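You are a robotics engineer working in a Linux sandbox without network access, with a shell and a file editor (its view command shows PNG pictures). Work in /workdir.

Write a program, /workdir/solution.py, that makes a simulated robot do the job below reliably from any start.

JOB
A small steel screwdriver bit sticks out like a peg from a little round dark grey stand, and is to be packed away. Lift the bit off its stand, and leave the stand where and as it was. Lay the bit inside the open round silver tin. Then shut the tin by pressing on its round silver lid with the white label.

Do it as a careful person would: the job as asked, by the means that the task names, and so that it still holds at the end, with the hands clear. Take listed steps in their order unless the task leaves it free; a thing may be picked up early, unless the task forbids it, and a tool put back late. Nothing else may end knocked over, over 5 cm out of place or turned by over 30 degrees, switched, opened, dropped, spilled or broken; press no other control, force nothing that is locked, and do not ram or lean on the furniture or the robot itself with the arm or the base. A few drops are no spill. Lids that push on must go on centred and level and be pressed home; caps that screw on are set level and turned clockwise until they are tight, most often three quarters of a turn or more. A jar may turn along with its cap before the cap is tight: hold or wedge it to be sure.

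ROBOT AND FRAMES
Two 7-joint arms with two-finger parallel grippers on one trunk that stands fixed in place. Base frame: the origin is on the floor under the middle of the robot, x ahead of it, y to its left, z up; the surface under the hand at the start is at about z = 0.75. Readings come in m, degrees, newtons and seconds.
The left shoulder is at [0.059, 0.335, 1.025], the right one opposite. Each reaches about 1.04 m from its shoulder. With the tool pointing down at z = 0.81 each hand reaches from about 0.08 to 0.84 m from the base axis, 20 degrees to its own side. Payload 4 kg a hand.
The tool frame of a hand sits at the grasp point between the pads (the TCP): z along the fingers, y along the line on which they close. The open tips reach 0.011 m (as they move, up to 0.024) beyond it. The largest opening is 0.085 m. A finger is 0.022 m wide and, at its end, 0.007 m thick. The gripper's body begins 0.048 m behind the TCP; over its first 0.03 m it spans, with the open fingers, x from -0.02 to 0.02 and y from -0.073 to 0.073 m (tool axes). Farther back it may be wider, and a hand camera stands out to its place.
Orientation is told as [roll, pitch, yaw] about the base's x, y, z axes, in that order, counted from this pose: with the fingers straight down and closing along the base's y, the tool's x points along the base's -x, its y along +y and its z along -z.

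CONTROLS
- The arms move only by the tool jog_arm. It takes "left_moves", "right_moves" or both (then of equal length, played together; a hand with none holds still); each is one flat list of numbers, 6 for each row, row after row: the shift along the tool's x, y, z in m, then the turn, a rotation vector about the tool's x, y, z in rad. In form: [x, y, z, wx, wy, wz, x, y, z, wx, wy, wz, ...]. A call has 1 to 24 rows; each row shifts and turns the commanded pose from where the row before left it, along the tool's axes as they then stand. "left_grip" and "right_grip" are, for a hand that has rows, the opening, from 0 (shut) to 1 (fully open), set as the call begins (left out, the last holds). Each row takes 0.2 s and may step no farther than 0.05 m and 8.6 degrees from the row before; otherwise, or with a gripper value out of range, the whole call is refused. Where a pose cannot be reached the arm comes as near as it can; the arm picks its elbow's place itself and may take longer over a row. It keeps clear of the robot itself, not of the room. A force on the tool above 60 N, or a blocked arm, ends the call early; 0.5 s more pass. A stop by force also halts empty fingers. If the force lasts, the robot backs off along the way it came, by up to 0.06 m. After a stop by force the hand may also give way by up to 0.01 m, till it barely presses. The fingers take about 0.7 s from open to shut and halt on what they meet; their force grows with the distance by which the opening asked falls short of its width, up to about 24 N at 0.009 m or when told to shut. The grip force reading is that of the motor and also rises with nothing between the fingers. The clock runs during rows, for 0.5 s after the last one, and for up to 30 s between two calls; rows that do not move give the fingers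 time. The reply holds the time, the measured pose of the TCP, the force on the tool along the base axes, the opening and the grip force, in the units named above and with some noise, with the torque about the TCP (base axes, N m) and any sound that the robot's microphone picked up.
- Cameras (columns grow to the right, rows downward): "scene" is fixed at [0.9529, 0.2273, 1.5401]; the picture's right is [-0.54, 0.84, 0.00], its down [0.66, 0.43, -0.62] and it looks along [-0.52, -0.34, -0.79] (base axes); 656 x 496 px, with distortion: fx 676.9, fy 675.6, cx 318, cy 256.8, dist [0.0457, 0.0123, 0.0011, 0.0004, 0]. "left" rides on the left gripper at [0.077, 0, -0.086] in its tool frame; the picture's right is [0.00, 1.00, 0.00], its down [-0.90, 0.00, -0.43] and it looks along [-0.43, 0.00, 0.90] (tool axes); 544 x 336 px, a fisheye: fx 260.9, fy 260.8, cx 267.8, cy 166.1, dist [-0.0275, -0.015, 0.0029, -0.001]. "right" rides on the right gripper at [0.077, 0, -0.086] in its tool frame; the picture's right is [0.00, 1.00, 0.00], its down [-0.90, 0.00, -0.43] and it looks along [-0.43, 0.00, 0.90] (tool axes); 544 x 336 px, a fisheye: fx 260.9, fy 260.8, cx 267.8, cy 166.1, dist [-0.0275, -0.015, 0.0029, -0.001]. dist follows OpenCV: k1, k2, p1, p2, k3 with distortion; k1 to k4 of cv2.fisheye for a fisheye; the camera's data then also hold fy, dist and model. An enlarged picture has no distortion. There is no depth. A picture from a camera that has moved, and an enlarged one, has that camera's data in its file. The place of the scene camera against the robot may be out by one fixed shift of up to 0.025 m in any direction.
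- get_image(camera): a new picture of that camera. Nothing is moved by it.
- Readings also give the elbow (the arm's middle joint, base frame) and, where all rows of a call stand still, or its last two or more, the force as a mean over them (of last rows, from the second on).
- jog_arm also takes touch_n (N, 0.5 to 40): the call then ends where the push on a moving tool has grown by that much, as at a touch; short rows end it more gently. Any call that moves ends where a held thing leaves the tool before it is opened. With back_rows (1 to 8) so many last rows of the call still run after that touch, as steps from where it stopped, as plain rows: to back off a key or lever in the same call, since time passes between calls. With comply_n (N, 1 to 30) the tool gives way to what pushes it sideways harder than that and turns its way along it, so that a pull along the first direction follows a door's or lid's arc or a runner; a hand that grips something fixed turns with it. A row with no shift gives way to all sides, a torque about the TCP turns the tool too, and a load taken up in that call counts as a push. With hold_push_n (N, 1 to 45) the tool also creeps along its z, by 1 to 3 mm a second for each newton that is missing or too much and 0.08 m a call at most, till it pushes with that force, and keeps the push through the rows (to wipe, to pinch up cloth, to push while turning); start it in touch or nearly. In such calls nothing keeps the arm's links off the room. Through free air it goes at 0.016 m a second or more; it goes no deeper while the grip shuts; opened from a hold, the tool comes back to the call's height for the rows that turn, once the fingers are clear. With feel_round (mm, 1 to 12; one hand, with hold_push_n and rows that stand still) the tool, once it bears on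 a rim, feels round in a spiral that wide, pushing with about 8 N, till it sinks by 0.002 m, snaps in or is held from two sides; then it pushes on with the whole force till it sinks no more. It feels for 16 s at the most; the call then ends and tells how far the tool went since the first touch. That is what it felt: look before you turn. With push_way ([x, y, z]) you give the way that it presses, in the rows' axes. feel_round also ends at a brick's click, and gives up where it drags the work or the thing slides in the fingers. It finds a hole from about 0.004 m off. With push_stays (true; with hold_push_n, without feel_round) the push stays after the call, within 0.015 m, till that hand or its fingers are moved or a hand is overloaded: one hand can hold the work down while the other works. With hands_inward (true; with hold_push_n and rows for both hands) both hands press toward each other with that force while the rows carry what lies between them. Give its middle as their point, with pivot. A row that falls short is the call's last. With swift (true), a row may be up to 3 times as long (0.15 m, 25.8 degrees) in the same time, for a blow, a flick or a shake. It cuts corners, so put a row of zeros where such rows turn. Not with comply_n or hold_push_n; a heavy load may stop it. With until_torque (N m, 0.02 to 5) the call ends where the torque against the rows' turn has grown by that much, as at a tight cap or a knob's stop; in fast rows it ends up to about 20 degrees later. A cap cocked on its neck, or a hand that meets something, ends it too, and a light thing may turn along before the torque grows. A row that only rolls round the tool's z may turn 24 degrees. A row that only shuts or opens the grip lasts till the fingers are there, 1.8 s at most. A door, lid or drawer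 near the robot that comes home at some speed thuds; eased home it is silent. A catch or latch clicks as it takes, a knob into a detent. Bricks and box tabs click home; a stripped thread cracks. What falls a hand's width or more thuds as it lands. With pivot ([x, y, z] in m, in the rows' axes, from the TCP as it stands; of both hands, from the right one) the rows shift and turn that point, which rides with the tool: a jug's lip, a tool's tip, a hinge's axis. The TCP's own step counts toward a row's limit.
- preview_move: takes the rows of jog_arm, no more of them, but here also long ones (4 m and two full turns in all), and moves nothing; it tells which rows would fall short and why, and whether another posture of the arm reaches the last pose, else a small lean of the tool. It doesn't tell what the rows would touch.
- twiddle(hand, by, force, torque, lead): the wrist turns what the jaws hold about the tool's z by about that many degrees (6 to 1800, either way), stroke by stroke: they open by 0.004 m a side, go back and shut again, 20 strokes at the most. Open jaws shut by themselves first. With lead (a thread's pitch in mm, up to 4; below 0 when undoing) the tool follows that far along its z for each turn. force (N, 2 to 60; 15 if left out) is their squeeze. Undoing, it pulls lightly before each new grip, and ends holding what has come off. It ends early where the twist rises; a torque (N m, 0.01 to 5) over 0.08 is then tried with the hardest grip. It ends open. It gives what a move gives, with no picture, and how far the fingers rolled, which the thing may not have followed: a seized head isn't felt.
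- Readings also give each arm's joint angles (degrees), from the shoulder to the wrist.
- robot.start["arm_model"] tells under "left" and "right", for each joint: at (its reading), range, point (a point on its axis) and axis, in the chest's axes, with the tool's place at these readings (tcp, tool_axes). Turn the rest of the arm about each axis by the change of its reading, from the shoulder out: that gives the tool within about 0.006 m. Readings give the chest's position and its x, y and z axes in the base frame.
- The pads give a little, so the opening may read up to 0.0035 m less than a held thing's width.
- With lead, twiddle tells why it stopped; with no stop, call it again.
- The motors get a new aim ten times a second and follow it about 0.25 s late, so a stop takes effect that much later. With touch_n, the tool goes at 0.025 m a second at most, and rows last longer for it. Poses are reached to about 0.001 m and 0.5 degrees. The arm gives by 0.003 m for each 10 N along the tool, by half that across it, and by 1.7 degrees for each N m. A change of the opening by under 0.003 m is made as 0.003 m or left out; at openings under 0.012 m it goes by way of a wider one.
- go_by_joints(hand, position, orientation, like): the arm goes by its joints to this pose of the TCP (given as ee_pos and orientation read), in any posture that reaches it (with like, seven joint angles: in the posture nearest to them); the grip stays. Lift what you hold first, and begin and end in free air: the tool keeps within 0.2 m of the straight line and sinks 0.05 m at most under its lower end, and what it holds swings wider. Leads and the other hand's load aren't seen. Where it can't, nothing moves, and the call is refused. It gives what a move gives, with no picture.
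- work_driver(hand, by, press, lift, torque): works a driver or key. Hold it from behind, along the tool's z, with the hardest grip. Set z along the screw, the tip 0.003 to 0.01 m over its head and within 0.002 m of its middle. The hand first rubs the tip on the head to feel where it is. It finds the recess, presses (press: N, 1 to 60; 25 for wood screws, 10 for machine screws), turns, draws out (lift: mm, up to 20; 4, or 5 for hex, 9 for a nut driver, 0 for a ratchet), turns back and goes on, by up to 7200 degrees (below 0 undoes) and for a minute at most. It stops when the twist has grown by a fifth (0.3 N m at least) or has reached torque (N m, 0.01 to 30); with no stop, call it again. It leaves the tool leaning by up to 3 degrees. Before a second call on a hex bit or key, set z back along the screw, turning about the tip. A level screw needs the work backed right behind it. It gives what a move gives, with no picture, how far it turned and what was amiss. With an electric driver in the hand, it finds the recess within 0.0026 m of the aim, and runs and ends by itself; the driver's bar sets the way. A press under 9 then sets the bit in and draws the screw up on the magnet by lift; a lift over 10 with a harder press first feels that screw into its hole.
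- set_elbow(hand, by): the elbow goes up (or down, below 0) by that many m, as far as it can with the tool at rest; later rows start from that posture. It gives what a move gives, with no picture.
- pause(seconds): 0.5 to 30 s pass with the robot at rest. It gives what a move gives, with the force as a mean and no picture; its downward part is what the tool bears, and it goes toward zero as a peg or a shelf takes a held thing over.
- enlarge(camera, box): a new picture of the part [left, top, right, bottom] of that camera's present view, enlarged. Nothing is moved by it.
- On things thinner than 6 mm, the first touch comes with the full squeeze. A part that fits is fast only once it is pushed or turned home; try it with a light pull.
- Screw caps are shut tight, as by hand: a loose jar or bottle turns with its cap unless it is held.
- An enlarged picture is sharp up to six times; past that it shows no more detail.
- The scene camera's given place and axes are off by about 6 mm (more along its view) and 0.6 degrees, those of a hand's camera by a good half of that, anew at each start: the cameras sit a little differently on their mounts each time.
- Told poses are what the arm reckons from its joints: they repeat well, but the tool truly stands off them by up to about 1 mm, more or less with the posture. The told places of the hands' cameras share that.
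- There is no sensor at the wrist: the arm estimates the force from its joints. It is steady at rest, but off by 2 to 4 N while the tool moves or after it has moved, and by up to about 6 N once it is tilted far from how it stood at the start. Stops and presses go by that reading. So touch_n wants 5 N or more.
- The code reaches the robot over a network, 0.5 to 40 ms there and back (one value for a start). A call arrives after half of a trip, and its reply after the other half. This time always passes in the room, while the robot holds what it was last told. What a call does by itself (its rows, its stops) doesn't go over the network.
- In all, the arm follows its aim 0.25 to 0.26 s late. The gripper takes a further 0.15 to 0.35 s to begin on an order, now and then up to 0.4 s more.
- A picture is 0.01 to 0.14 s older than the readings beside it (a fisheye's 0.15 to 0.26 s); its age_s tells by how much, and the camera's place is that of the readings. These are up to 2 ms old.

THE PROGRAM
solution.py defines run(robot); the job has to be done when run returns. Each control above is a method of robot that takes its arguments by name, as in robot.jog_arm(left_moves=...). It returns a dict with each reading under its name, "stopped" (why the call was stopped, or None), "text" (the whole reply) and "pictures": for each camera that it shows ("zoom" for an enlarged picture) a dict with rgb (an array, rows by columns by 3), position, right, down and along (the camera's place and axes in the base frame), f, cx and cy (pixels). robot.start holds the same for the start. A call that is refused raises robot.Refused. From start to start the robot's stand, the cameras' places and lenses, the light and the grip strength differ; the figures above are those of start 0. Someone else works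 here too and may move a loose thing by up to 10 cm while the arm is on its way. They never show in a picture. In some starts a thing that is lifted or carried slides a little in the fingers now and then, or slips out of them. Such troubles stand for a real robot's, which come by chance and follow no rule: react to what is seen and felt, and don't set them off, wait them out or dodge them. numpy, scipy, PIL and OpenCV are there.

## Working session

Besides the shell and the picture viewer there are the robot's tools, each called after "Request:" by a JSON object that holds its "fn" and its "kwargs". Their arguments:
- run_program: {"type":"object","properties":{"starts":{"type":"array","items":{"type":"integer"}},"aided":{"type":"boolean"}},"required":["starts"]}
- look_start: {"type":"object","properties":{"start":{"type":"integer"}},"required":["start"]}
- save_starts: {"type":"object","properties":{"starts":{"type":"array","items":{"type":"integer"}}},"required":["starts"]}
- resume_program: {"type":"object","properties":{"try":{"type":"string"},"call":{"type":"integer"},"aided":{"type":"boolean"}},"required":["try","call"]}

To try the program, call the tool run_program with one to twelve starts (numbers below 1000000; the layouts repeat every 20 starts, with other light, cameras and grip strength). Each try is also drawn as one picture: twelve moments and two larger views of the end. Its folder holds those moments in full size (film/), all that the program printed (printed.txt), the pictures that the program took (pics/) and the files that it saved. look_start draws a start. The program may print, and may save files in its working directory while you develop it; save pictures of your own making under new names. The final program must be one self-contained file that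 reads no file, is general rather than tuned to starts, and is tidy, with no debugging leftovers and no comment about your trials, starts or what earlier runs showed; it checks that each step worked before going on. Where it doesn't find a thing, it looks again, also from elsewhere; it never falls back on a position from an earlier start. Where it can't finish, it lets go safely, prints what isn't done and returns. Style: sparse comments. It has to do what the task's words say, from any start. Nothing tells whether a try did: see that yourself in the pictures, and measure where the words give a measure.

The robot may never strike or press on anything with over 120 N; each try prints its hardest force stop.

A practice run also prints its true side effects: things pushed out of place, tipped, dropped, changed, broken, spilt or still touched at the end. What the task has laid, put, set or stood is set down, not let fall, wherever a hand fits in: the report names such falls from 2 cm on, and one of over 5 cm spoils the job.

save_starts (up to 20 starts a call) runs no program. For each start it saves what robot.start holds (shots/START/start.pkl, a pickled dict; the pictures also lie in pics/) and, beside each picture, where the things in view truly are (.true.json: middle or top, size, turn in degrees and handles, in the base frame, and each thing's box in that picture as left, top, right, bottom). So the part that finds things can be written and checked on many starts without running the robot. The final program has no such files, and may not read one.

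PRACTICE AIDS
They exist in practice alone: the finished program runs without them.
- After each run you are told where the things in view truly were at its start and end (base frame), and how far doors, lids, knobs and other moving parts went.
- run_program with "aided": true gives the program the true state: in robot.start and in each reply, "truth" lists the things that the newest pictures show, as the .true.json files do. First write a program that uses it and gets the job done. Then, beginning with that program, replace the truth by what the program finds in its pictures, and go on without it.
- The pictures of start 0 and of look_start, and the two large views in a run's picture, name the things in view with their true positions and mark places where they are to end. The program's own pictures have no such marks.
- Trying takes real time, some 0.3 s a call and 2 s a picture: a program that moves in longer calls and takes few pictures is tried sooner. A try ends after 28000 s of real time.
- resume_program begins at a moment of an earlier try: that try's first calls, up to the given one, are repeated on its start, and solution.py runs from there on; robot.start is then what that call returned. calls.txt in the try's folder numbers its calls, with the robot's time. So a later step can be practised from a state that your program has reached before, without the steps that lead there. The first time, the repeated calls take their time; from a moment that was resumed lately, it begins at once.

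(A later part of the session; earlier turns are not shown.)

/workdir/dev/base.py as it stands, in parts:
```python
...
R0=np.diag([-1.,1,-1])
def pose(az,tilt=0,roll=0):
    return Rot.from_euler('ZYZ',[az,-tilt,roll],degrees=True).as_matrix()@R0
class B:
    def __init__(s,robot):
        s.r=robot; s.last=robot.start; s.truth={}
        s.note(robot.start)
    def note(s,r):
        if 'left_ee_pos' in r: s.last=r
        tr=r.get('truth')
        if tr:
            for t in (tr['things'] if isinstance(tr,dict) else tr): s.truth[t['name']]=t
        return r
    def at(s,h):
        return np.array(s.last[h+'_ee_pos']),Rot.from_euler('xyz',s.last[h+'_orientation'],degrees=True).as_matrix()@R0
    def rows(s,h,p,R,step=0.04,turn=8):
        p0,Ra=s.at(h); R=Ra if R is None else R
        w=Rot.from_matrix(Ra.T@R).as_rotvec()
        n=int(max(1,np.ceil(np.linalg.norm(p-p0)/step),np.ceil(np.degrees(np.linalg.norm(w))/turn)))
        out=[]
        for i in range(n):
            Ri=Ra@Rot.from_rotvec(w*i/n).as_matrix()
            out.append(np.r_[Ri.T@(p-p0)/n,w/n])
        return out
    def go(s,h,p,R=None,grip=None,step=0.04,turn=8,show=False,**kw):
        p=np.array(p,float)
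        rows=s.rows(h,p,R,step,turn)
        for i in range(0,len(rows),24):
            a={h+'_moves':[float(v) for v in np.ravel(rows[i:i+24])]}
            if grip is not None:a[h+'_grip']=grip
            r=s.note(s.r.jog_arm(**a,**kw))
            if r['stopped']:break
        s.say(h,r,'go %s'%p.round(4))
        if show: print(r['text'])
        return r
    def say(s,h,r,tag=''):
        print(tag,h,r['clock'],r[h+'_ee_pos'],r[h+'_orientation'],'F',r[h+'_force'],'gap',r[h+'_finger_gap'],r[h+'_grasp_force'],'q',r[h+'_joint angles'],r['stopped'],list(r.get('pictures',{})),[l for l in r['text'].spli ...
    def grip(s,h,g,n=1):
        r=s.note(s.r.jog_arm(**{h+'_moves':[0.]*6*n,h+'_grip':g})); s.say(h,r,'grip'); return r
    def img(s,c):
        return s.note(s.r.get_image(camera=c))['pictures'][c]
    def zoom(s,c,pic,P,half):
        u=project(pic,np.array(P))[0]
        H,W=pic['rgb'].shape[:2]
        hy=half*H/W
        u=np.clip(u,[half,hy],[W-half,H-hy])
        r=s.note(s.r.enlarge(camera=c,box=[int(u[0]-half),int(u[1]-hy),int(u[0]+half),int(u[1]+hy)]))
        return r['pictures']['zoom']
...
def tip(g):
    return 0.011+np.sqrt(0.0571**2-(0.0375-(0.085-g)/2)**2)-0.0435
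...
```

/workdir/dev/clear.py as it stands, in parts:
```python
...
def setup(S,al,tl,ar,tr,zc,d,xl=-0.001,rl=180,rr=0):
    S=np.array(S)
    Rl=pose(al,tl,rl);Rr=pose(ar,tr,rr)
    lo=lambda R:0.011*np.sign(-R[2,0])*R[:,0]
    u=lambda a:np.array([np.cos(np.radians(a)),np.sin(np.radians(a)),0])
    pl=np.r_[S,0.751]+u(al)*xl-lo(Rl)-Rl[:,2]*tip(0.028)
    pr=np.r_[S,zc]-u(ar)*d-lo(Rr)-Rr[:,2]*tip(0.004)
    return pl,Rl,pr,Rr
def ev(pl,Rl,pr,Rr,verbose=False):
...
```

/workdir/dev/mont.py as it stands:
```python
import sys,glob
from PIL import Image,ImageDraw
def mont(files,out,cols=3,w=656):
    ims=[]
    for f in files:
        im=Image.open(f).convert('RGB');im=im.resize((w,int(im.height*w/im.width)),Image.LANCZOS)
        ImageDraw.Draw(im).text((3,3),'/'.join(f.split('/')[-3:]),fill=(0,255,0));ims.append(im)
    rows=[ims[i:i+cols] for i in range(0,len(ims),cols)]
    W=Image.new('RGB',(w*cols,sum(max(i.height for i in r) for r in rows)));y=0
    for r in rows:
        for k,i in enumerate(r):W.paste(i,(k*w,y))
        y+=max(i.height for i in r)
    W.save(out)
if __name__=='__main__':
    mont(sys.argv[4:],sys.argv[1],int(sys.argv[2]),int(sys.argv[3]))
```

```bash
cd /workdir; cat > dev/clear2.py <<'E'
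from clear import *
from kin import ik,D
S=(0.875,-0.15)
for cross in (0.773,0.776):
  for rr in (180,):
    def unpack(x):
        d=x[4];t=np.tan(np.radians(x[3]))
        return setup(S,*x[:4],cross-max(d*t,-d/t),d,xl=0.0,rr=rr)
    def cost(x):
        f,b,t,wl,wr=ev(*unpack(x))
        return -min(f,b/1.5,t/2)-0.05*f+max(0,wl-0.722)+max(0,wr-0.722)
    r=differential_evolution(cost,[(-100,0),(30,70),(-30,120),(5,55),(-0.004,0.006)],maxiter=40,popsize=8,seed=0,polish=False)
    print(S,cross,r.x.round(4),end=' ');ev(*unpack(r.x),True)
for sep in (70,80,90,100,110):
  for tl in (56,60,63):
    for tr in (32,38,44):
        print(sep,tl,tr,end=' ');ev(*setup(S,-50,tl,-50+sep,tr,0.774,0.001,xl=0,rr=180),True)
E
cd dev; time python3 clear2.py
```

```text
(0.875, -0.15) 0.773 [-43.9918  64.3619  49.7617  43.7031  -0.    ] fing 4.0 body 8.2 (Lspr-Rcpl 8.2 | Lspr-Rcpl 8.3) table 8.0 wl 0.676 wr 0.672
(0.875, -0.15) 0.776 [-44.4257  62.9882  52.9089  42.8199   0.    ] fing 5.4 body 9.3 (Lfol-Rbrk 9.3 | Lfol-Rbrk 9.4) table 10.8 wl 0.679 wr 0.684
70 56 32 fing -0.1 body -2.4 (Lspr-Rfol -2.4 | Lspr-Rfol -2.3) table 24.9 wl 0.704 wr 0.671
70 56 38 fing 0.1 body -5.9 (Lspr-Rcpl -2.4 | Lspr-Rcpl -5.9) table 24.9 wl 0.704 wr 0.641
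70 56 44 fing 1.6 body -6.4 (Lspr-Rcpl -5.9 | Lspr-Rcpl -6.4) table 24.9 wl 0.704 wr 0.614
70 60 32 fing 0.7 body 0.1 (Lspr-Rcpl 0.2 | Lspr-Rcpl 0.1) table 16.8 wl 0.695 wr 0.671
70 60 38 fing 1.6 body -3.0 (Lspr-Rcpl 0.2 | Lspr-Rfol -3.0) table 16.8 wl 0.695 wr 0.641
70 60 44 fing 2.6 body -6.2 (Lspr-Rcpl -2.7 | Lspr-Rcpl -6.2) table 16.8 wl 0.695 wr 0.614
70 63 32 fing 1.1 body 3.5 (Lspr-Rcpl 3.9 | Lspr-Rcpl 3.5) table 10.8 wl 0.690 wr 0.671
70 63 38 fing 2.2 body 0.5 (Lspr-Rfol 3.2 | Lspr-Rcpl 0.5) table 10.8 wl 0.690 wr 0.641
70 63 44 fing 3.3 body -2.9 (Lspr-Rfol 0.2 | Lspr-Rfol -2.9) table 10.8 wl 0.690 wr 0.614
80 56 32 fing -0.4 body -3.1 (Lspr-Rcpl 0.2 | Lspr-Rfol -3.1) table 24.9 wl 0.704 wr 0.679
80 56 38 fing 0.7 body -3.7 (Lspr-Rfol -2.4 | Lspr-Rcpl -3.7) table 24.9 wl 0.704 wr 0.651
80 56 44 fing 1.5 body -4.1 (Lspr-Rfol -4.1 | Lspr-Rcpl -3.9) table 24.9 wl 0.704 wr 0.625
80 60 32 fing 0.2 body 1.5 (Lspr-Rfol 4.1 | Lspr-Rcpl 1.5) table 16.8 wl 0.695 wr 0.679
80 60 38 fing 1.5 body -1.2 (Lspr-Rcpl 0.5 | Lspr-Rfol -1.2) table 16.8 wl 0.695 wr 0.651
80 60 44 fing 2.9 body -2.0 (Lspr-Rcpl -2.0 | Lspr-Rcpl -2.0) table 16.8 wl 0.695 wr 0.625
80 63 32 fing 1.5 body 4.8 (Lspr-Rcpl 6.2 | Lspr-Rcpl 4.8) table 10.8 wl 0.690 wr 0.679
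80 63 38 fing 2.6 body 2.0 (Lspr-Rfol 3.2 | Lspr-Rcpl 2.0) table 10.8 wl 0.690 wr 0.651
80 63 44 fing 3.8 body -0.1 (Lspr-Rfol 0.5 | Lspr-Rcpl -0.1) table 10.8 wl 0.690 wr 0.625
90 56 32 fing -1.2 body -0.1 (Lspr-Rcpl -0.1 | Lspr-Rcpl -0.1) table 24.9 wl 0.704 wr 0.692
90 56 38 fing 0.1 body -0.1 (Lspr-Rcpl -0.1 | Lspr-Rcpl 0.3) table 24.9 wl 0.704 wr 0.667
90 56 44 fing 1.2 body -0.1 (Lspr-Rcpl 0.2 | Lspr-Rcpl -0.1) table 24.9 wl 0.704 wr 0.645
90 60 32 fing 0.5 body 3.5 (Lspr-Rcpl 3.8 | Lspr-Rcpl 3.5) table 16.8 wl 0.695 wr 0.692
90 60 38 fing 1.7 body 2.6 (Lspr-Rcpl 2.6 | Lspr-Rcpl 2.9) table 16.8 wl 0.695 wr 0.667
90 60 44 fing 2.7 body 2.8 (Lspr-Rcpl 2.8 | Lspr-Rcpl 2.8) table 16.8 wl 0.695 wr 0.645
90 63 32 fing 1.4 body 6.6 (Lspr-Rcpl 6.6 | Lspr-Rcpl 6.6) table 10.8 wl 0.690 wr 0.692
90 63 38 fing 3.0 body 5.4 (Lspr-Rcpl 5.4 | Lspr-Rcpl 5.4) table 10.8 wl 0.690 wr 0.667
90 63 44 fing 3.9 body 5.4 (Lspr-Rcpl 5.4 | Lspr-Rcpl 5.6) table 10.8 wl 0.690 wr 0.645
100 56 32 fing -1.3 body 4.0 (Lspr-Rcpl 4.0 | Lspr-Rcpl 4.0) table 24.9 wl 0.704 wr 0.711
100 56 38 fing 0.0 body 4.4 (Lspr-Rcpl 4.4 | Lspr-Rcpl 4.5) table 24.9 wl 0.704 wr 0.690
100 56 44 fing 1.0 body 3.3 (Lfol-Rbrk 3.3 | Lfol-Rbrk 3.5) table 24.9 wl 0.704 wr 0.671
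100 60 32 fing 0.5 body 7.8 (Lspr-Rcpl 7.8 | Lspr-Rcpl 7.8) table 16.8 wl 0.695 wr 0.711
100 60 38 fing 2.0 body 7.3 (Lfol-Rbrk 7.3 | Lfol-Rbrk 7.3) table 16.8 wl 0.695 wr 0.690
100 60 44 fing 2.1 body 5.8 (Lfol-Rbrk 5.8 | Lfol-Rbrk 5.8) table 16.8 wl 0.695 wr 0.671
100 63 32 fing 1.3 body 9.5 (Lfol-Rpad 9.5 | Lfol-Rpad 9.5) table 10.8 wl 0.690 wr 0.711
100 63 38 fing 3.3 body 9.0 (Lfol-Rbrk 9.0 | Lfol-Rbrk 9.1) table 10.8 wl 0.690 wr 0.690
100 63 44 fing 3.1 body 7.8 (Lfol-Rbrk 7.8 | Lfol-Rbrk 7.8) table 10.8 wl 0.690 wr 0.671
110 56 32 fing 0.3 body 6.2 (Lfol-Rbrk 6.2 | Lfol-Rbrk 6.3) table 24.9 wl 0.704 wr 0.734
110 56 38 fing 1.1 body 5.0 (Lfol-Rbrk 5.0 | Lfol-Rbrk 5.1) table 24.9 wl 0.704 wr 0.717
110 56 44 fing 0.7 body 4.6 (Lfol-Rbrk 4.6 | Lfol-Rbrk 4.8) table 24.9 wl 0.704 wr 0.704
110 60 32 fing 0.9 body 8.3 (Lfol-Rbrk 8.3 | Lfol-Rbrk 8.3) table 16.8 wl 0.695 wr 0.734
110 60 38 fing 2.4 body 7.5 (Lfol-Rbrk 7.5 | Lfol-Rbrk 7.5) table 16.8 wl 0.695 wr 0.717
110 60 44 fing 1.3 body 7.2 (Lfol-Rbrk 7.2 | Lfol-Rbrk 7.2) table 16.8 wl 0.695 wr 0.704
110 63 32 fing 1.7 body 9.5 (Lfol-Rpad 9.5 | Lfol-Rpad 9.5) table 10.8 wl 0.690 wr 0.734
110 63 38 fing 3.3 body 9.4 (Lfol-Rbrk 9.4 | Lfol-Rbrk 9.4) table 10.8 wl 0.690 wr 0.717
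110 63 44 fing 2.4 body 9.1 (Lfol-Rbrk 9.1 | Lfol-Rbrk 9.2) table 10.8 wl 0.690 wr 0.704
real	0m18.880s
user	0m18.370s
sys	0m0.590s
```

```bash
cd /workdir; python3 - <<'E'
s=open('dev/base.py').read()
s=s.replace("s.r=robot; s.last=robot.start; s.truth={}\n        s.note(robot.start)","s.r=robot; s.last=robot.start; s.truth={}\n        s.note(robot.start); s.cmd={h:s.at(h) for h in ('left','right')}")
s=s.replace("p0,Ra=s.at(h); R=Ra","p0,Ra=s.cmd[h]; R=Ra")
s=s.replace("            if r['stopped']:break\n","            if r['stopped']:break\n        s.cmd[h]=s.at(h) if r['stopped'] else (p,s.cmd[h][1] if R is None else R)\n")
s=s.replace("    def say(s","""    def joints(s,h,p,R,like):
        o=Rot.from_matrix(R@R0).as_euler('xyz',degrees=True)
        r=s.note(s.r.go_by_joints(hand=h,position=[float(v) for v in p],orientation=[float(v) for v in o],like=like))
        s.cmd[h]=(np.array(p),R); s.say(h,r,'joints %s %s'%(np.round(p,4),o.round(1)))
    def say(s""")
s=s.replace("[l for l in r['text'].split('\\n') if not l.startswith(('left','right','chest','clock'))]","[l for l in r['text'].split('\\n') if not l.startswith(('left','right','chest','clock','stopped'))]")
s+='''
def corner(P,R,g):
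    return np.array(P)-0.011*np.sign(-R[2,0])*R[:,0]-R[:,2]*tip(g)
'''
open('dev/base.py','w').write(s)
E
cat dev/base.py > solution.py; cat >> solution.py <<'E'
def run(robot):
    b=B(robot)
    S=np.array(b.truth['bit stand']['centre']);T=np.array(b.truth['spares tin']['centre']);L=np.array(b.truth['tin lid']['centre'])
    sc=robot.start['pictures']['scene']
    Rl=pose(-47,63,180);Rr=pose(50,40,180)
    PL=corner([S[0],S[1],0.7515],Rl,0.028);PR=corner([S[0],S[1],0.774],Rr,0.004)
    b.joints('right',PR-0.10*Rr[:,2]+[0,0,0.06],Rr,[0,65,-30,50,60,60,0])
    b.joints('left',PL-0.10*Rl[:,2]+[0,0,0.12],Rl,[20,70,-20,50,0,20,0])
    h='left'
    b.go(h,PL-0.04*Rl[:,2]+[0,0,0.02],Rl,grip=0.045/0.085)
    p=b.img(h);b.zoom(h,p,S,70);tr(b,'bit stand','cross bit')
    b.go(h,PL+[0,0,0.004],Rl,step=0.01)
    b.go(h,PL,Rl,step=0.002)
    p=b.img(h);b.zoom(h,p,S,70)
    b.grip(h,0)
    p=b.img(h);b.zoom(h,p,S,70);tr(b,'bit stand','cross bit')
    h='right'
    b.go(h,PR+[0,0,0.04]-0.02*Rr[:,2],Rr,grip=0.013/0.085)
    p=b.img(h);b.zoom(h,p,S,70)
    b.go(h,PR+[0,0,0.015],Rr,step=0.01)
    p=b.img(h);b.zoom(h,p,S,70)
    b.go(h,PR,Rr,step=0.003)
    p=b.img(h);b.zoom(h,p,S,70);b.zoom('scene',sc,S,54)
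    b.grip(h,0)
    p=b.img(h);b.zoom(h,p,S,70);b.zoom('scene',sc,S,54);p=b.img('left');b.zoom('left',p,S,70);tr(b,'bit stand','cross bit')
    for dz in (0.002,0.004,0.006,0.009,0.012,0.016,0.02):
        r=b.go(h,PR+[0,0,dz],Rr,step=0.001);b.say('left',r)
        p=b.img('left');tr(b,'bit stand','cross bit')
    p=b.img(h);b.zoom(h,p,S+[0,0,0.02],70);b.zoom('scene',sc,S,54);p=b.img('left');b.zoom('left',p,S+[0,0,0.02],70)
    b.grip('left',0.045/0.085,4)
    b.go(h,PR+[0,0,0.03]-0.06*np.r_[Rr[:2,2],0],Rr,step=0.01)
    b.go('left',PL-0.05*Rl[:,2]+[0,0,0.03],Rl,step=0.01)
    p=b.img('left');tr(b,'bit stand','cross bit')
E
```

```text
(no output)
```

Request:
{"fn": "run_program", "kwargs": {"starts": [1], "aided": true}}

```text
start 1: the program ran to its end; ended at 39 s after 51 calls; force stops 0; side effects: cross bit is still touched; picture: runs/005_start1/film.png
truly, at the start (base frame, m): bit stand middle [0.875, -0.15, 0.758], turned -90.0 degrees; cross bit middle [0.875, -0.15, 0.771], turned -90.0 degrees; spares tin middle [0.68, 0.02, 0.761], turned -90.0 degrees; tin lid middle [0.64, 0.13, 0.754], turned -90.0 degrees; lens cap middle [0.833, 0.267, 0.822], turned -78.0 degrees; precision screwdriver middle [0.69, 0.084, 0.757], turned 83.0 degrees; focus ring middle [0.842, 0.269, 0.822], turned to 20.0 degrees (shut 0.0, open 120.0); tilt foot middle [0.876, 0.344, 0.857], turned -77.0 degrees
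truly, at the end (base frame, m): bit stand middle [0.876, -0.149, 0.758], turned -90.0 degrees; cross bit middle [0.85, -0.179, 0.801], turned -92.0 degrees; spares tin middle [0.68, 0.02, 0.761], turned -90.0 degrees; mounting screw middle [0.943, -0.091, 0.758], turned 49.0 degrees; mounting screw middle [0.951, -0.072, 0.758], turned -86.0 degrees; mounting screw middle [0.96, -0.1, 0.758], turned -21.0 degrees; screw dish middle [0.965, -0.095, 0.756], turned -86.0 degrees; mounting screw middle [0.969, -0.08, 0.758], turned -130.0 degrees; video lead plug middle [0.82, -0.32, 0.755], turned 0.0 degrees; video lead plug middle [1.015, -0.321, 0.755], turned 0.0 degrees; precision screwdriver middle [0.69, 0.084, 0.757], turned 83.0 degrees; outer pliers handle middle [0.979, 0.085, 0.756], turned to -0.0 degrees (shut 0.0, open 172.0); folding pliers middle [0.997, 0.082, 0.756], turned -115.0 degrees; projector power connector middle [1.09, -0.132, 0.757], turned 0.0 degrees; inner pliers handle middle [0.985, 0.098, 0.756], turned to -0.0 degrees (shut 0.0, open 172.0); pliers jaw middle [1.004, 0.086, 0.756], turned to 0.0 degrees (shut 0.0, open 25.0)
truly, parts that move: focus ring turns from 0 (shut) to 120 (open) degrees: 20 at the start, 20 to 20 on the way, 20 at the end; outer pliers handle turns from 0 (shut) to 172 (open) degrees: -0 at the start, -0 to -0 on the way, -0 at the end; inner pliers handle turns from 0 (shut) to 172 (open) degrees: -0 at the start, -0 to -0 on the way, -0 at the end; pliers jaw turns from 0 (shut) to 25 (open) degrees: 0 at the start, 0 to 0 on the way, 0 at the end
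0.149, 0.777] -91.0 0 [0.764, 0.79]
go [ 0.8703 -0.1556  0.8089] right 29.8 [0.8704, -0.1552, 0.8084] [-0.1, 40.1, -130.2] F [0.1, 1.2, -1.4] gap 0.0027 31.8 q [-13.2, 79.5, -58.7, 42.6, 34.4, 43.6, 39.6] None [] ['heard: pop']
 left 29.8 [0.8636, -0.1377, 0.7719] [0.1, 63.0, 133.2] F [2.0, -1.1, 3.4] gap 0.0272 38.4 q [9.0, 88.7, -51.0, 44.0, 29.7, 2.5, 29.8] None [] ['heard: pop']
   TRUE bit stand [0.876, -0.149, 0.758] -90.0 0 [0.75, 0.767]
   TRUE cross bit [0.876, -0.149, 0.78] -91.0 0 [0.767, 0.793]
go [ 0.8703 -0.1556  0.8119] right 31.1 [0.8702, -0.1553, 0.8119] [-0.1, 40.0, -130.2] F [-1.1, 1.2, -1.2] gap 0.0027 32.0 q [-13.2, 79.2, -58.7, 42.6, 34.3, 43.9, 39.4] None [] []
 left 31.1 [0.8638, -0.1378, 0.7719] [0.1, 63.0, 133.2] F [2.8, -1.3, 3.1] gap 0.0272 37.6 q [9.0, 88.7, -51.0, 44.0, 29.7, 2.5, 29.8] None [] []
   TRUE bit stand [0.876, -0.149, 0.758] -90.0 0 [0.75, 0.767]
   TRUE cross bit [0.876, -0.149, 0.783] -91.0 0 [0.77, 0.796]
go [ 0.8703 -0.1556  0.8159] right 32.7 [0.8701, -0.1554, 0.8154] [-0.1, 40.0, -130.3] F [-1.4, 1.3, -0.9] gap 0.0027 32.3 q [-13.2, 78.9, -58.7, 42.6, 34.2, 44.1, 39.3] None [] []
 left 32.7 [0.8637, -0.1378, 0.7719] [0.1, 63.0, 133.2] F [2.8, -1.2, 3.1] gap 0.0272 38.0 q [9.0, 88.7, -51.0, 44.0, 29.7, 2.5, 29.8] None [] []
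   TRUE bit stand [0.876, -0.149, 0.758] -90.0 0 [0.75, 0.767]
   TRUE cross bit [0.876, -0.149, 0.787] -91.0 0 [0.774, 0.8]
go [ 0.8703 -0.1556  0.8199] right 34.2 [0.8703, -0.1555, 0.8195] [-0.1, 40.1, -130.2] F [-1.8, 2.0, -1.0] gap 0.0027 31.9 q [-13.1, 78.6, -58.7, 42.5, 34.1, 44.4, 39.3] None [] []
 left 34.2 [0.8637, -0.1378, 0.7719] [0.1, 63.0, 133.2] F [2.8, -1.2, 3.2] gap 0.0272 38.3 q [9.0, 88.7, -51.0, 44.0, 29.7, 2.5, 29.8] None [] []
   TRUE bit stand [0.876, -0.149, 0.758] -90.0 0 [0.75, 0.767]
   TRUE cross bit [0.876, -0.149, 0.791] -91.0 0 [0.778, 0.804]
grip left 36.0 [0.8637, -0.1378, 0.7719] [0.1, 63.0, 133.2] F [2.8, -1.2, 3.2] gap 0.0449 0.2 q [9.0, 88.7, -51.0, 44.0, 29.7, 2.5, 29.8] None [] []
go [ 0.8455 -0.1852  0.8299] right 37.4 [0.845, -0.1859, 0.8299] [-0.1, 40.1, -130.2] F [-0.4, 1.7, -1.4] gap 0.0027 32.8 q [-19.1, 75.2, -58.6, 52.3, 33.9, 41.2, 38.3] None [] []
go [ 0.8335 -0.1055  0.8248] left 39.3 [0.8326, -0.1047, 0.8234] [0.1, 63.0, 133.2] F [2.1, -2.2, 1.0] gap 0.0449 0.0 q [4.5, 77.4, -43.5, 61.0, 25.1, -4.3, 25.3] None [] []
   TRUE bit stand [0.876, -0.149, 0.758] -90.0 0 [0.75, 0.766]
   TRUE cross bit [0.85, -0.179, 0.801] -92.0 0 [0.788, 0.814]
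```

```bash
cd /workdir; cut -c1-230 runs/005_start1/printed.txt | head -36;  python3 dev/mont.py pics/m1.png 5 390 runs/005_start1/pics/*zoom*.png
```

```text
joints [ 0.829  -0.2049  0.9365] [   0.   40. -130.] right 6.1 [0.8292, -0.2048, 0.9358] [0.1, 39.8, -129.9] F [-0.4, 0.9, 0.0] gap 0.0853 0.0 q [-21.6, 66.4, -61.4, 51.8, 31.2, 50.3, 37.0] None [] []
joints [ 0.8031 -0.0729  0.9375] [ -0.  63. 133.] left 13.4 [0.8027, -0.0729, 0.9373] [-0.1, 63.2, 133.1] F [2.0, -0.2, 3.4] gap 0.0853 0.0 q [0.0, 62.3, -42.7, 72.7, 20.6, -2.2, 22.3] None [] []
go [ 0.8396 -0.112   0.8103] left 14.9 [0.8396, -0.1118, 0.8095] [0.0, 63.0, 133.1] F [-0.3, -0.2, 1.5] gap 0.0452 0.0 q [5.3, 80.0, -44.6, 57.7, 26.0, -3.3, 26.2] None [] []
   TRUE bit stand [0.875, -0.15, 0.758] -90.0 0 [0.75, 0.766]
   TRUE cross bit [0.875, -0.15, 0.771] -90.0 0 [0.758, 0.784]
go [ 0.8639 -0.1381  0.7761] left 16.4 [0.8642, -0.1385, 0.7758] [0.0, 63.0, 133.0] F [0.7, -2.4, 3.4] gap 0.0452 0.0 q [9.2, 88.3, -50.8, 44.0, 29.6, 2.7, 29.5] None [] []
go [ 0.8639 -0.1381  0.7721] left 17.5 [0.864, -0.1377, 0.7721] [0.1, 63.0, 133.2] F [1.9, -2.0, 3.8] gap 0.0452 0.2 q [9.0, 88.7, -51.1, 43.9, 29.8, 2.5, 29.8] None [] []
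grip left 18.7 [0.864, -0.1377, 0.772] [0.1, 63.0, 133.2] F [2.0, -2.0, 3.9] gap 0.0272 37.4 q [9.0, 88.7, -51.1, 43.9, 29.7, 2.5, 29.8] None [] []
   TRUE bit stand [0.876, -0.149, 0.758] -90.0 0 [0.75, 0.767]
   TRUE cross bit [0.876, -0.149, 0.772] -90.0 0 [0.759, 0.785]
go [ 0.862  -0.1655  0.8552] right 20.4 [0.8618, -0.1655, 0.8544] [-0.1, 40.0, -130.3] F [-1.0, 0.7, -0.7] gap 0.0129 0.0 q [-15.1, 75.3, -59.9, 45.1, 34.5, 46.2, 37.7] None [] []
go [ 0.8703 -0.1556  0.8149] right 21.9 [0.8705, -0.1554, 0.8147] [-0.1, 40.1, -130.3] F [0.1, 0.8, -0.6] gap 0.0129 0.1 q [-13.2, 79.1, -59.0, 42.5, 34.6, 44.2, 39.3] None [] []
go [ 0.8703 -0.1556  0.7999] right 23.6 [0.8704, -0.1557, 0.8004] [-0.1, 40.0, -130.2] F [-0.3, 1.3, -0.6] gap 0.0129 0.0 q [-13.2, 80.2, -58.7, 42.7, 34.7, 43.0, 39.7] None [] []
grip right 24.8 [0.8704, -0.1554, 0.8003] [-0.1, 40.0, -130.2] F [-0.2, 1.1, -0.6] gap 0.0027 32.4 q [-13.2, 80.2, -58.7, 42.7, 34.7, 43.0, 39.7] None [] []
   TRUE bit stand [0.876, -0.149, 0.758] -90.0 0 [0.75, 0.767]
   TRUE cross bit [0.876, -0.149, 0.772] -91.0 1 [0.759, 0.785]
go [ 0.8703 -0.1556  0.8019] right 26.2 [0.8704, -0.1553, 0.8014] [-0.1, 40.0, -130.2] F [0.1, 1.0, -1.5] gap 0.0027 32.5 q [-13.2, 80.1, -58.6, 42.7, 34.6, 43.1, 39.7] None [] []
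 left 26.2 [0.8636, -0.1377, 0.7727] [0.1, 63.1, 133.2] F [1.4, -1.2, 5.0] gap 0.0272 37.3 q [9.0, 88.6, -51.0, 44.1, 29.7, 2.4, 29.8] None [] []
   TRUE bit stand [0.876, -0.149, 0.759] -90.0 0 [0.751, 0.767]
   TRUE cross bit [0.876, -0.149, 0.773] -91.0 0 [0.76, 0.786]
go [ 0.8703 -0.1556  0.8039] right 27.3 [0.8703, -0.1555, 0.8034] [-0.1, 40.1, -130.2] F [-0.1, 1.7, -1.9] gap 0.0027 32.2 q [-13.2, 79.9, -58.7, 42.8, 34.6, 43.1, 39.6] None [] []
 left 27.3 [0.8634, -0.1378, 0.7722] [0.1, 63.0, 133.2] F [1.7, -2.3, 4.8] gap 0.0272 37.9 q [9.0, 88.7, -51.1, 44.1, 29.7, 2.4, 29.8] None [] []
   TRUE bit stand [0.876, -0.15, 0.759] -90.0 0 [0.75, 0.767]
   TRUE cross bit [0.876, -0.149, 0.775] -91.0 0 [0.762, 0.788]
go [ 0.8703 -0.1556  0.8059] right 28.5 [0.8704, -0.155, 0.8057] [-0.1, 40.1, -130.2] F [-0.4, 1.3, -1.4] gap 0.0027 32.6 q [-13.2, 79.8, -58.7, 42.7, 34.5, 43.4, 39.6] None [] []
 left 28.5 [0.8637, -0.1376, 0.7719] [0.1, 63.0, 133.2] F [2.0, -2.1, 4.0] gap 0.0272 37.8 q [9.0, 88.7, -51.0, 44.0, 29.7, 2.5, 29.8] None [] []
   TRUE bit stand [0.876, -0.149, 0.758] -90.0 0 [0.75, 0.767]
   TRUE cross bit [0.876, -0.149, 0.777] -91.0 0 [0.764, 0.79]
go [ 0.8703 -0.1556  0.8089] right 29.8 [0.8704, -0.1552, 0.8084] [-0.1, 40.1, -130.2] F [0.1, 1.2, -1.4] gap 0.0027 31.8 q [-13.2, 79.5, -58.7, 42.6, 34.4, 43.6, 39.6] None [] ['heard: pop']
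 left 29.8 [0.8636, -0.1377, 0.7719] [0.1, 63.0, 133.2] F [2.0, -1.1, 3.4] gap 0.0272 38.4 q [9.0, 88.7, -51.0, 44.0, 29.7, 2.5, 29.8] None [] ['heard: pop']
   TRUE bit stand [0.876, -0.149, 0.758] -90.0 0 [0.75, 0.767]
   TRUE cross bit [0.876, -0.149, 0.78] -91.0 0 [0.767, 0.793]
go [ 0.8703 -0.1556  0.8119] right 31.1 [0.8702, -0.1553, 0.8119] [-0.1, 40.0, -130.2] F [-1.1, 1.2, -1.2] gap 0.0027 32.0 q [-13.2, 79.2, -58.7, 42.6, 34.3, 43.9, 39.4] None [] []
 left 31.1 [0.8638, -0.1378, 0.7719] [0.1, 63.0, 133.2] F [2.8, -1.3, 3.1] gap 0.0272 37.6 q [9.0, 88.7, -51.0, 44.0, 29.7, 2.5, 29.8] None [] []
   TRUE bit stand [0.876, -0.149, 0.758] -90.0 0 [0.75, 0.767]
   TRUE cross bit [0.876, -0.149, 0.783] -91.0 0 [0.77, 0.796]
```

View /workdir/pics/m1.png

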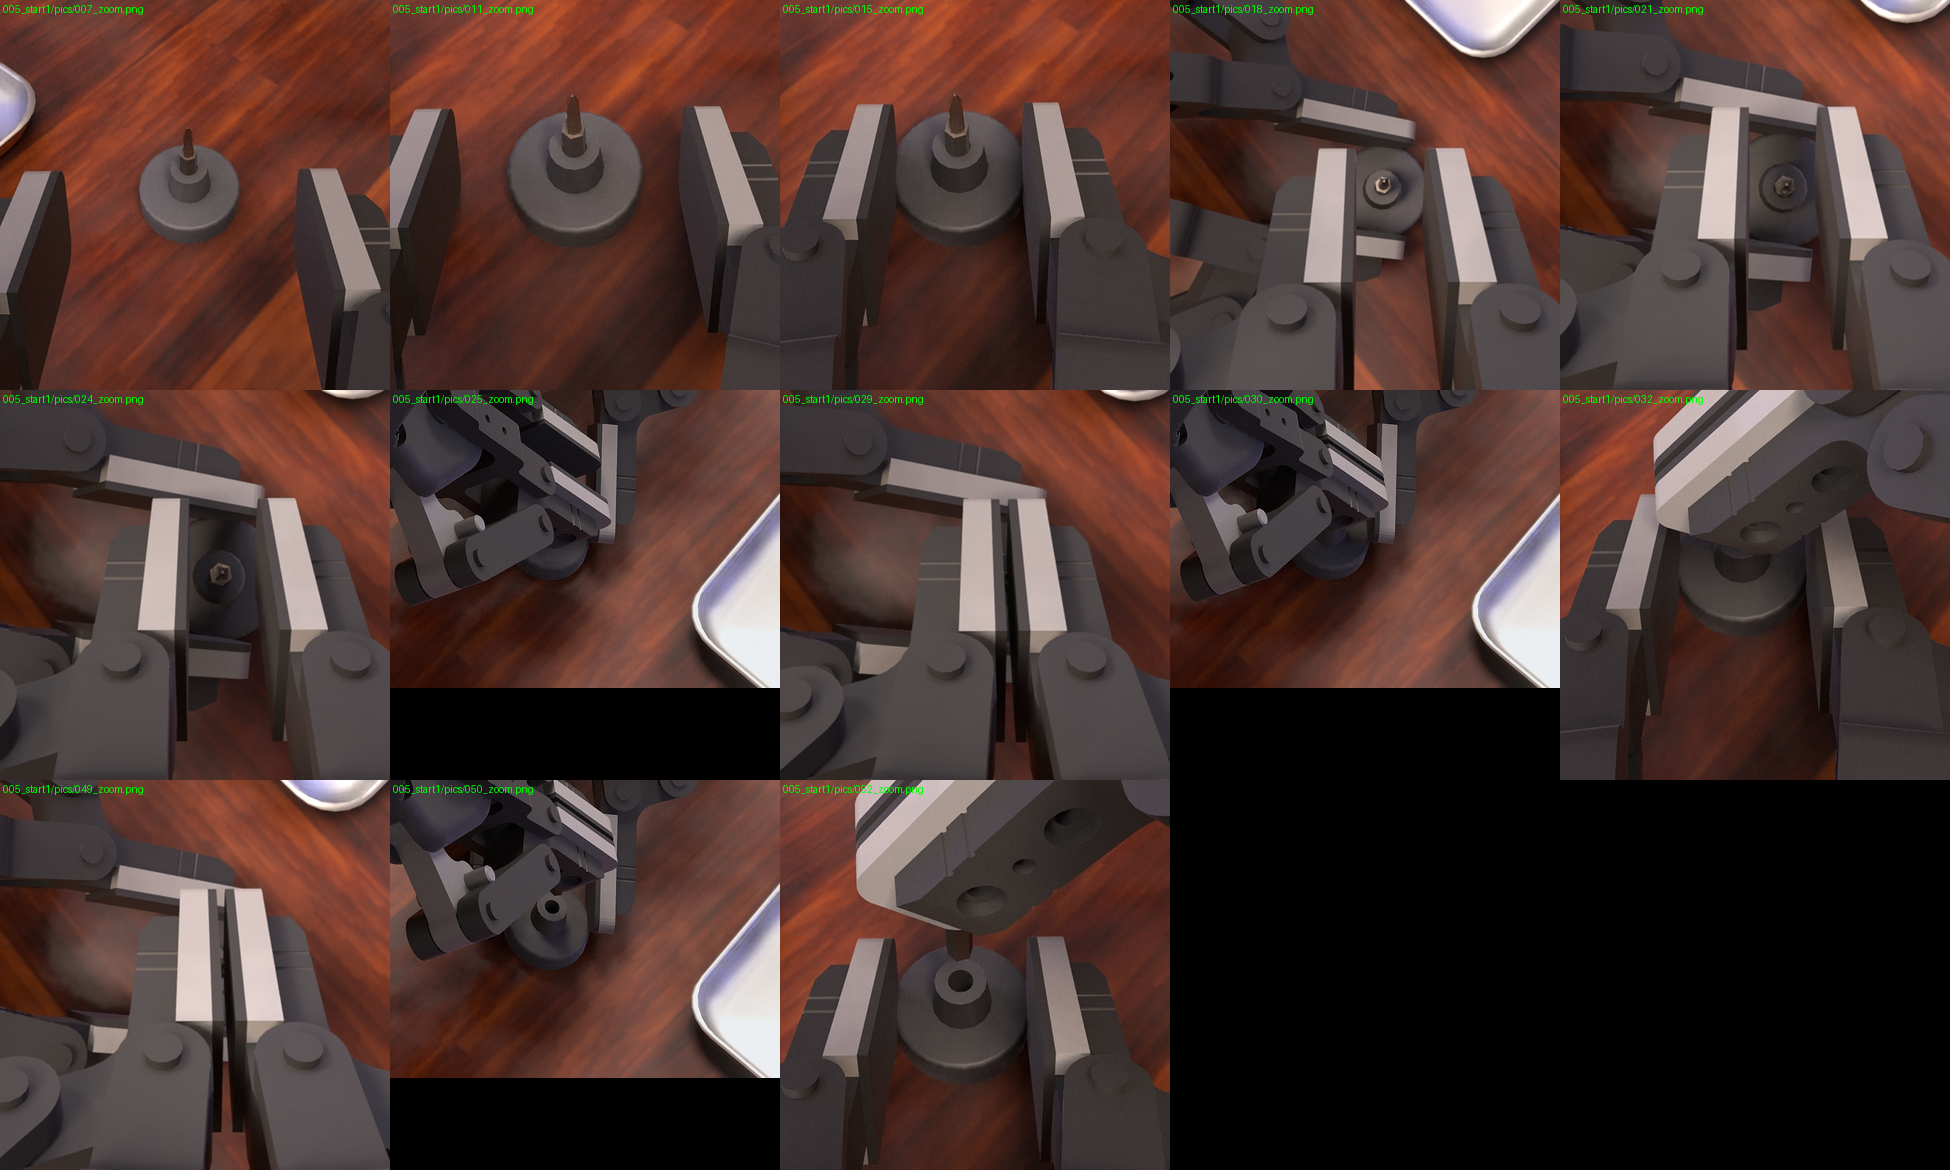

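```bash
cd /workdir; tail -3 runs/005_start1/calls.txt; cat dev/base.py > solution.py; cat >> solution.py <<'E'
def run(robot):
    b=B(robot)
    sc=b.img('scene')
    T=np.array(b.truth['spares tin']['centre']);L=np.array(b.truth['tin lid']['centre'])
    Rl=pose(-47,63,180);Rr=pose(50,40,180)
    b.go('left',b.at('left')[0]+[-0.05,0.05,0.08],Rl)
    b.joints('left',[0.58,0.25,0.95],pose(90),[0,50,-24,60,20,70,60])
    h='right'
    E=b.at(h)[0]+Rr@[-0.011,0,tip(0.004)]
    M=np.r_[T[:2],0.80]
    R1=pose(30,28,-90);R2=pose(10,22,0)
    at=lambda P,R:np.array(P)-R@[-0.011,0,tip(0.004)]
    b.go(h,at((E+M)/2,R1),R1,step=0.02)
    b.go(h,at(M,R2),R2,step=0.02)
    p=b.img(h); b.zoom(h,p,T,110); b.zoom('scene',sc,T,54);tr(b,'spares tin','cross bit')
    M[2]=0.766
    b.go(h,at(M,R2),R2,step=0.005)
    p=b.img(h); b.zoom(h,p,T,90); b.zoom('scene',sc,T,54);tr(b,'spares tin','cross bit')
    for z in (0.763,0.761,0.759,0.757):
        M[2]=z
        b.go(h,at(M,R2),R2,step=0.001)
        p=b.img(h);tr(b,'spares tin','cross bit')
    b.zoom('scene',sc,T,54)
    b.grip(h,0.013/0.085,4)
    p=b.img(h); b.zoom(h,p,T,90);tr(b,'spares tin','cross bit')
    M[2]=0.83
    b.go(h,at(M,R2),R2,step=0.01)
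    b.grip(h,0,4)
    b.grip(h,1,4)
    p=b.img(h); b.zoom(h,p,T,90); b.zoom('scene',sc,T,54);tr(b,'spares tin','cross bit')
    b.go(h,[0.5,-0.25,0.95],pose(0,0,0))
    h='left'
    R=pose(90)
    b.go(h,L+[0,0,0.08],R,grip=1)
    p=b.img(h);tr(b,'tin lid')
    L=np.array(b.truth['tin lid']['centre']);T=np.array(b.truth['spares tin']['centre'])
    G=np.array([L[0],L[1],0.7512+tip(0.067)])
    b.go(h,G+[0,0,0.01],R,step=0.02)
    b.go(h,G,R,step=0.003)
    b.grip(h,0.058/0.085)
    p=b.img(h);tr(b,'tin lid')
    b.go(h,G+[0,0,0.032],R,step=0.005)
    p=b.img(h);tr(b,'tin lid')
    Lh=np.array(b.truth['tin lid']['centre'])-b.at(h)[0]
    P=np.array([T[0]-Lh[0],T[1]-Lh[1],G[2]+0.028])
    b.go(h,P+[0,0.07,0.004],R,step=0.01)
    p=b.img(h);b.zoom(h,p,T+[0,0.02,0.02],130)
    b.go(h,P,R,step=0.01)
    p=b.img(h);b.zoom(h,p,T+[0,0,0.02],130); b.zoom('scene',sc,T,54);tr(b,'tin lid','spares tin')
    for dz in (4,6,7,8,9,10,12,14,16,18,20):
        b.go(h,P-[0,0,dz/1000],R,step=0.001)
        p=b.img(h);tr(b,'tin lid','spares tin')
        if b.last[h+'_force'][2]>20:break
    b.zoom('scene',sc,T,54)
    b.go(h,P-[0,0,0.009],R,step=0.002)
    b.grip(h,1,3)
    b.go(h,P+[0,0,0.04],R)
    p=b.img(h);tr(b,'tin lid','spares tin');b.zoom('scene',sc,T,54)
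    b.grip(h,0.1,4)
    b.go(h,[T[0],T[1],0.783+tip(0.008)],R)
    b.go(h,[T[0],T[1],0.77+tip(0.008)],R,step=0.001,touch_n=6)
    for f in (15,30,45):
        r=b.note(robot.jog_arm(left_moves=[0.]*60,hold_push_n=f));b.say(h,r,'push')
        p=b.img(h);tr(b,'tin lid','spares tin')
    b.cmd[h]=b.at(h)
    b.go(h,b.at(h)[0]+[0,0,0.06],R,step=0.01)
    p=b.img(h);tr(b,'tin lid','spares tin');b.zoom('scene',sc,T,54)
E
```

```text
49 37.4 s jog_arm
50 39.3 s jog_arm
51 39.3 s get_image
```

Request:
{"fn": "resume_program", "kwargs": {"try": "005_start1", "call": 51, "aided": true}}

```text
start 1: the program crashed; ended at 39 s after 1 calls; force stops 0; side effects: cross bit is still touched; picture: runs/006_start1/film.png
truly, at the start (base frame, m): bit stand middle [0.875, -0.15, 0.758], turned -90.0 degrees; cross bit middle [0.875, -0.15, 0.771], turned -90.0 degrees; spares tin middle [0.68, 0.02, 0.761], turned -90.0 degrees; tin lid middle [0.64, 0.13, 0.754], turned -90.0 degrees; lens cap middle [0.833, 0.267, 0.822], turned -78.0 degrees; precision screwdriver middle [0.69, 0.084, 0.757], turned 83.0 degrees; focus ring middle [0.842, 0.269, 0.822], turned to 20.0 degrees (shut 0.0, open 120.0); tilt foot middle [0.876, 0.344, 0.857], turned -77.0 degrees
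truly, at the end (base frame, m): bit stand middle [0.876, -0.149, 0.758], turned -90.0 degrees; cross bit middle [0.85, -0.179, 0.801], turned -92.0 degrees; spares tin middle [0.68, 0.02, 0.761], turned -90.0 degrees; mounting screw middle [0.943, -0.091, 0.758], turned 49.0 degrees; mounting screw middle [0.951, -0.072, 0.758], turned -86.0 degrees; mounting screw middle [0.96, -0.1, 0.758], turned -21.0 degrees; screw dish middle [0.965, -0.095, 0.756], turned -86.0 degrees; mounting screw middle [0.969, -0.08, 0.758], turned -130.0 degrees; video lead plug middle [0.82, -0.32, 0.755], turned 0.0 degrees; video lead plug middle [1.015, -0.321, 0.755], turned 0.0 degrees; precision screwdriver middle [0.69, 0.084, 0.757], turned 83.0 degrees; outer pliers handle middle [0.979, 0.085, 0.756], turned to -0.0 degrees (shut 0.0, open 172.0); folding pliers middle [0.997, 0.082, 0.756], turned -115.0 degrees; projector power connector middle [1.09, -0.132, 0.757], turned 0.0 degrees; inner pliers handle middle [0.985, 0.098, 0.756], turned to -0.0 degrees (shut 0.0, open 172.0); pliers jaw middle [1.004, 0.086, 0.756], turned to 0.0 degrees (shut 0.0, open 25.0)
truly, parts that move: focus ring turns from 0 (shut) to 120 (open) degrees: 20 at the start, 20 to 20 on the way, 20 at the end; outer pliers handle turns from 0 (shut) to 172 (open) degrees: -0 at the start, -0 to -0 on the way, -0 at the end; inner pliers handle turns from 0 (shut) to 172 (open) degrees: -0 at the start, -0 to -0 on the way, -0 at the end; pliers jaw turns from 0 (shut) to 25 (open) degrees: 0 at the start, 0 to 0 on the way, 0 at the end
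Traceback (most recent call last):
  File "solution.py", line 85, in run
    T=np.array(b.truth['spares tin']['centre']);L=np.array(b.truth['tin lid']['centre'])
                                                           ~~~~~~~^^^^^^^^^^^
KeyError: 'tin lid'
```

```bash
cd /workdir; sed -i "0,/T=np.array(b.truth\['spares tin'\]\['centre'\]);L=np.array(b.truth\['tin lid'\]\['centre'\])/s//T=np.array([.68,.02,.761]);L=np.array([.64,.13,.754])/" solution.py; grep -n "T=np" solution.py
```

```text
85:    T=np.array([.68,.02,.761]);L=np.array([.64,.13,.754])
117:    L=np.array(b.truth['tin lid']['centre']);T=np.array(b.truth['spares tin']['centre'])
```

Request:
{"fn": "resume_program", "kwargs": {"try": "005_start1", "call": 51, "aided": true}}

```text
start 1: the program ran to its end; ended at 111 s after 86 calls; force stops 0; side effects: none; picture: runs/007_start1/film.png
truly, at the start (base frame, m): bit stand middle [0.875, -0.15, 0.758], turned -90.0 degrees; cross bit middle [0.875, -0.15, 0.771], turned -90.0 degrees; spares tin middle [0.68, 0.02, 0.761], turned -90.0 degrees; tin lid middle [0.64, 0.13, 0.754], turned -90.0 degrees; lens cap middle [0.833, 0.267, 0.822], turned -78.0 degrees; precision screwdriver middle [0.69, 0.084, 0.757], turned 83.0 degrees; focus ring middle [0.842, 0.269, 0.822], turned to 20.0 degrees (shut 0.0, open 120.0); tilt foot middle [0.876, 0.344, 0.857], turned -77.0 degrees
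truly, at the end (base frame, m): bit stand middle [0.876, -0.149, 0.758], turned -90.0 degrees; spares tin middle [0.676, 0.02, 0.761], turned -89.0 degrees; tin lid middle [0.676, 0.02, 0.77], turned -89.0 degrees; precision screwdriver middle [0.69, 0.084, 0.757], turned 83.0 degrees; flat bit middle [0.625, 0.084, 0.755], turned 83.0 degrees; lens cap middle [0.833, 0.267, 0.822], turned -78.0 degrees; mounting screw middle [0.943, -0.091, 0.758], turned 49.0 degrees; mounting screw middle [0.951, -0.072, 0.758], turned -86.0 degrees; focus ring middle [0.842, 0.269, 0.822], turned to 20.0 degrees (shut 0.0, open 120.0); mounting screw middle [0.969, -0.08, 0.758], turned -130.0 degrees; mounting screw middle [0.96, -0.1, 0.758], turned -21.0 degrees; outer pliers handle middle [0.979, 0.085, 0.756], turned to -0.0 degrees (shut 0.0, open 172.0); screw dish middle [0.965, -0.095, 0.756], turned -86.0 degrees; cross-head screwdriver middle [0.504, -0.5, 0.761], turned -90.0 degrees; inner pliers handle middle [0.985, 0.098, 0.756], turned to -0.0 degrees (shut 0.0, open 172.0); pliers jaw middle [1.004, 0.086, 0.756], turned to 0.0 degrees (shut 0.0, open 25.0)
truly, parts that move: focus ring turns from 0 (shut) to 120 (open) degrees: 20 at the start, 20 to 20 on the way, 20 at the end; outer pliers handle turns from 0 (shut) to 172 (open) degrees: -0 at the start, -0 to -0 on the way, -0 at the end; inner pliers handle turns from 0 (shut) to 172 (open) degrees: -0 at the start, -0 to -0 on the way, -0 at the end; pliers jaw turns from 0 (shut) to 25 (open) degrees: 0 at the start, 0 to 0 on the way, 0 at the end
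 32.7 q [20.9, 69.7, -21.2, 37.7, 20.4, 75.1, 55.6] None [] ['heard: snap']
   TRUE tin lid [0.677, 0.019, 0.77] -90.0 0 [0.766, 0.774]
   TRUE spares tin [0.677, 0.019, 0.761] -90.0 0 [0.75, 0.772]
go [0.6762 0.0191 0.7872] left 91.8 [0.6758, 0.0188, 0.7861] [0.3, 0.0, 90.2] F [0.6, -0.1, 0.3] gap 0.0673 32.7 q [20.9, 69.4, -21.2, 38.0, 20.4, 75.2, 55.6] None [] []
grip left 93.3 [0.6758, 0.0188, 0.7862] [0.2, 0.0, 90.2] F [0.5, -0.2, 0.5] gap 0.0853 0.0 q [20.9, 69.4, -21.2, 38.0, 20.4, 75.2, 55.6] None [] []
go [0.6762 0.0191 0.8362] left 94.2 [0.6759, 0.0183, 0.8358] [0.2, 0.1, 90.2] F [1.5, 0.6, 0.2] gap 0.0853 0.2 q [21.3, 66.6, -21.4, 34.7, 19.7, 80.9, 56.4] None [] []
   TRUE tin lid [0.676, 0.019, 0.77] -90.0 0 [0.766, 0.774]
   TRUE spares tin [0.676, 0.019, 0.761] -90.0 0 [0.75, 0.772]
grip left 96.6 [0.6761, 0.0186, 0.8353] [0.2, 0.0, 90.2] F [-0.9, 0.4, -0.9] gap 0.0088 0.0 q [21.3, 66.8, -21.4, 34.5, 19.7, 81.0, 56.5] None [] []
go [0.677  0.019  0.8076] left 97.5 [0.6768, 0.0187, 0.807] [0.2, 0.0, 90.2] F [1.8, -0.3, 1.2] gap 0.0088 0.0 q [21.1, 68.3, -21.1, 36.4, 19.9, 77.7, 56.1] None [] []
go [0.677  0.019  0.7946] left 100.8 [0.6767, 0.0186, 0.7977] [0.2, 0.1, 90.2] F [1.0, 0.6, 5.0] gap 0.0092 0.1 q [21.0, 68.7, -21.0, 37.2, 20.0, 76.4, 56.0] None [] []
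push left 103.3 [0.6777, 0.0184, 0.7977] [-0.1, 0.2, 90.2] F [-2.0, 2.7, 15.1] gap 0.0092 1.5 q [21.0, 68.7, -21.0, 37.3, 20.0, 76.1, 55.9] None [] []
   TRUE tin lid [0.677, 0.019, 0.77] -90.0 0 [0.766, 0.774]
   TRUE spares tin [0.677, 0.019, 0.761] -90.0 0 [0.75, 0.772]
push left 105.8 [0.6812, 0.0169, 0.7973] [-0.9, 0.4, 90.1] F [-2.3, 2.1, 30.2] gap 0.0082 0.4 q [21.1, 68.6, -20.8, 37.6, 20.1, 75.1, 55.9] None [] []
   TRUE tin lid [0.68, 0.018, 0.77] -90.0 0 [0.766, 0.774]
   TRUE spares tin [0.68, 0.018, 0.761] -89.0 0 [0.75, 0.772]
push left 109.1 [0.6828, 0.0152, 0.7971] [-1.5, 0.5, 90.3] F [-7.8, 5.1, 44.2] gap 0.0 3.9 q [21.2, 68.6, -20.6, 37.7, 20.2, 74.4, 55.5] None [] []
   TRUE tin lid [0.683, 0.016, 0.77] -89.0 0 [0.766, 0.774]
   TRUE spares tin [0.683, 0.016, 0.761] -88.0 0 [0.75, 0.772]
go [0.6828 0.0152 0.8571] left 110.8 [0.6778, 0.0178, 0.8199] [1.2, -0.5, 89.9] F [1.3, 0.4, 0.0] gap 0.0092 0.1 q [22.0, 69.2, -20.6, 31.5, 19.2, 82.4, 57.4] stopped in row 6 (left hand): the held thing left the tool; the commanded pose is now the measured one [] []
   TRUE tin lid [0.676, 0.02, 0.77] -89.0 0 [0.766, 0.774]
   TRUE spares tin [0.676, 0.02, 0.761] -89.0 0 [0.75, 0.772]
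```

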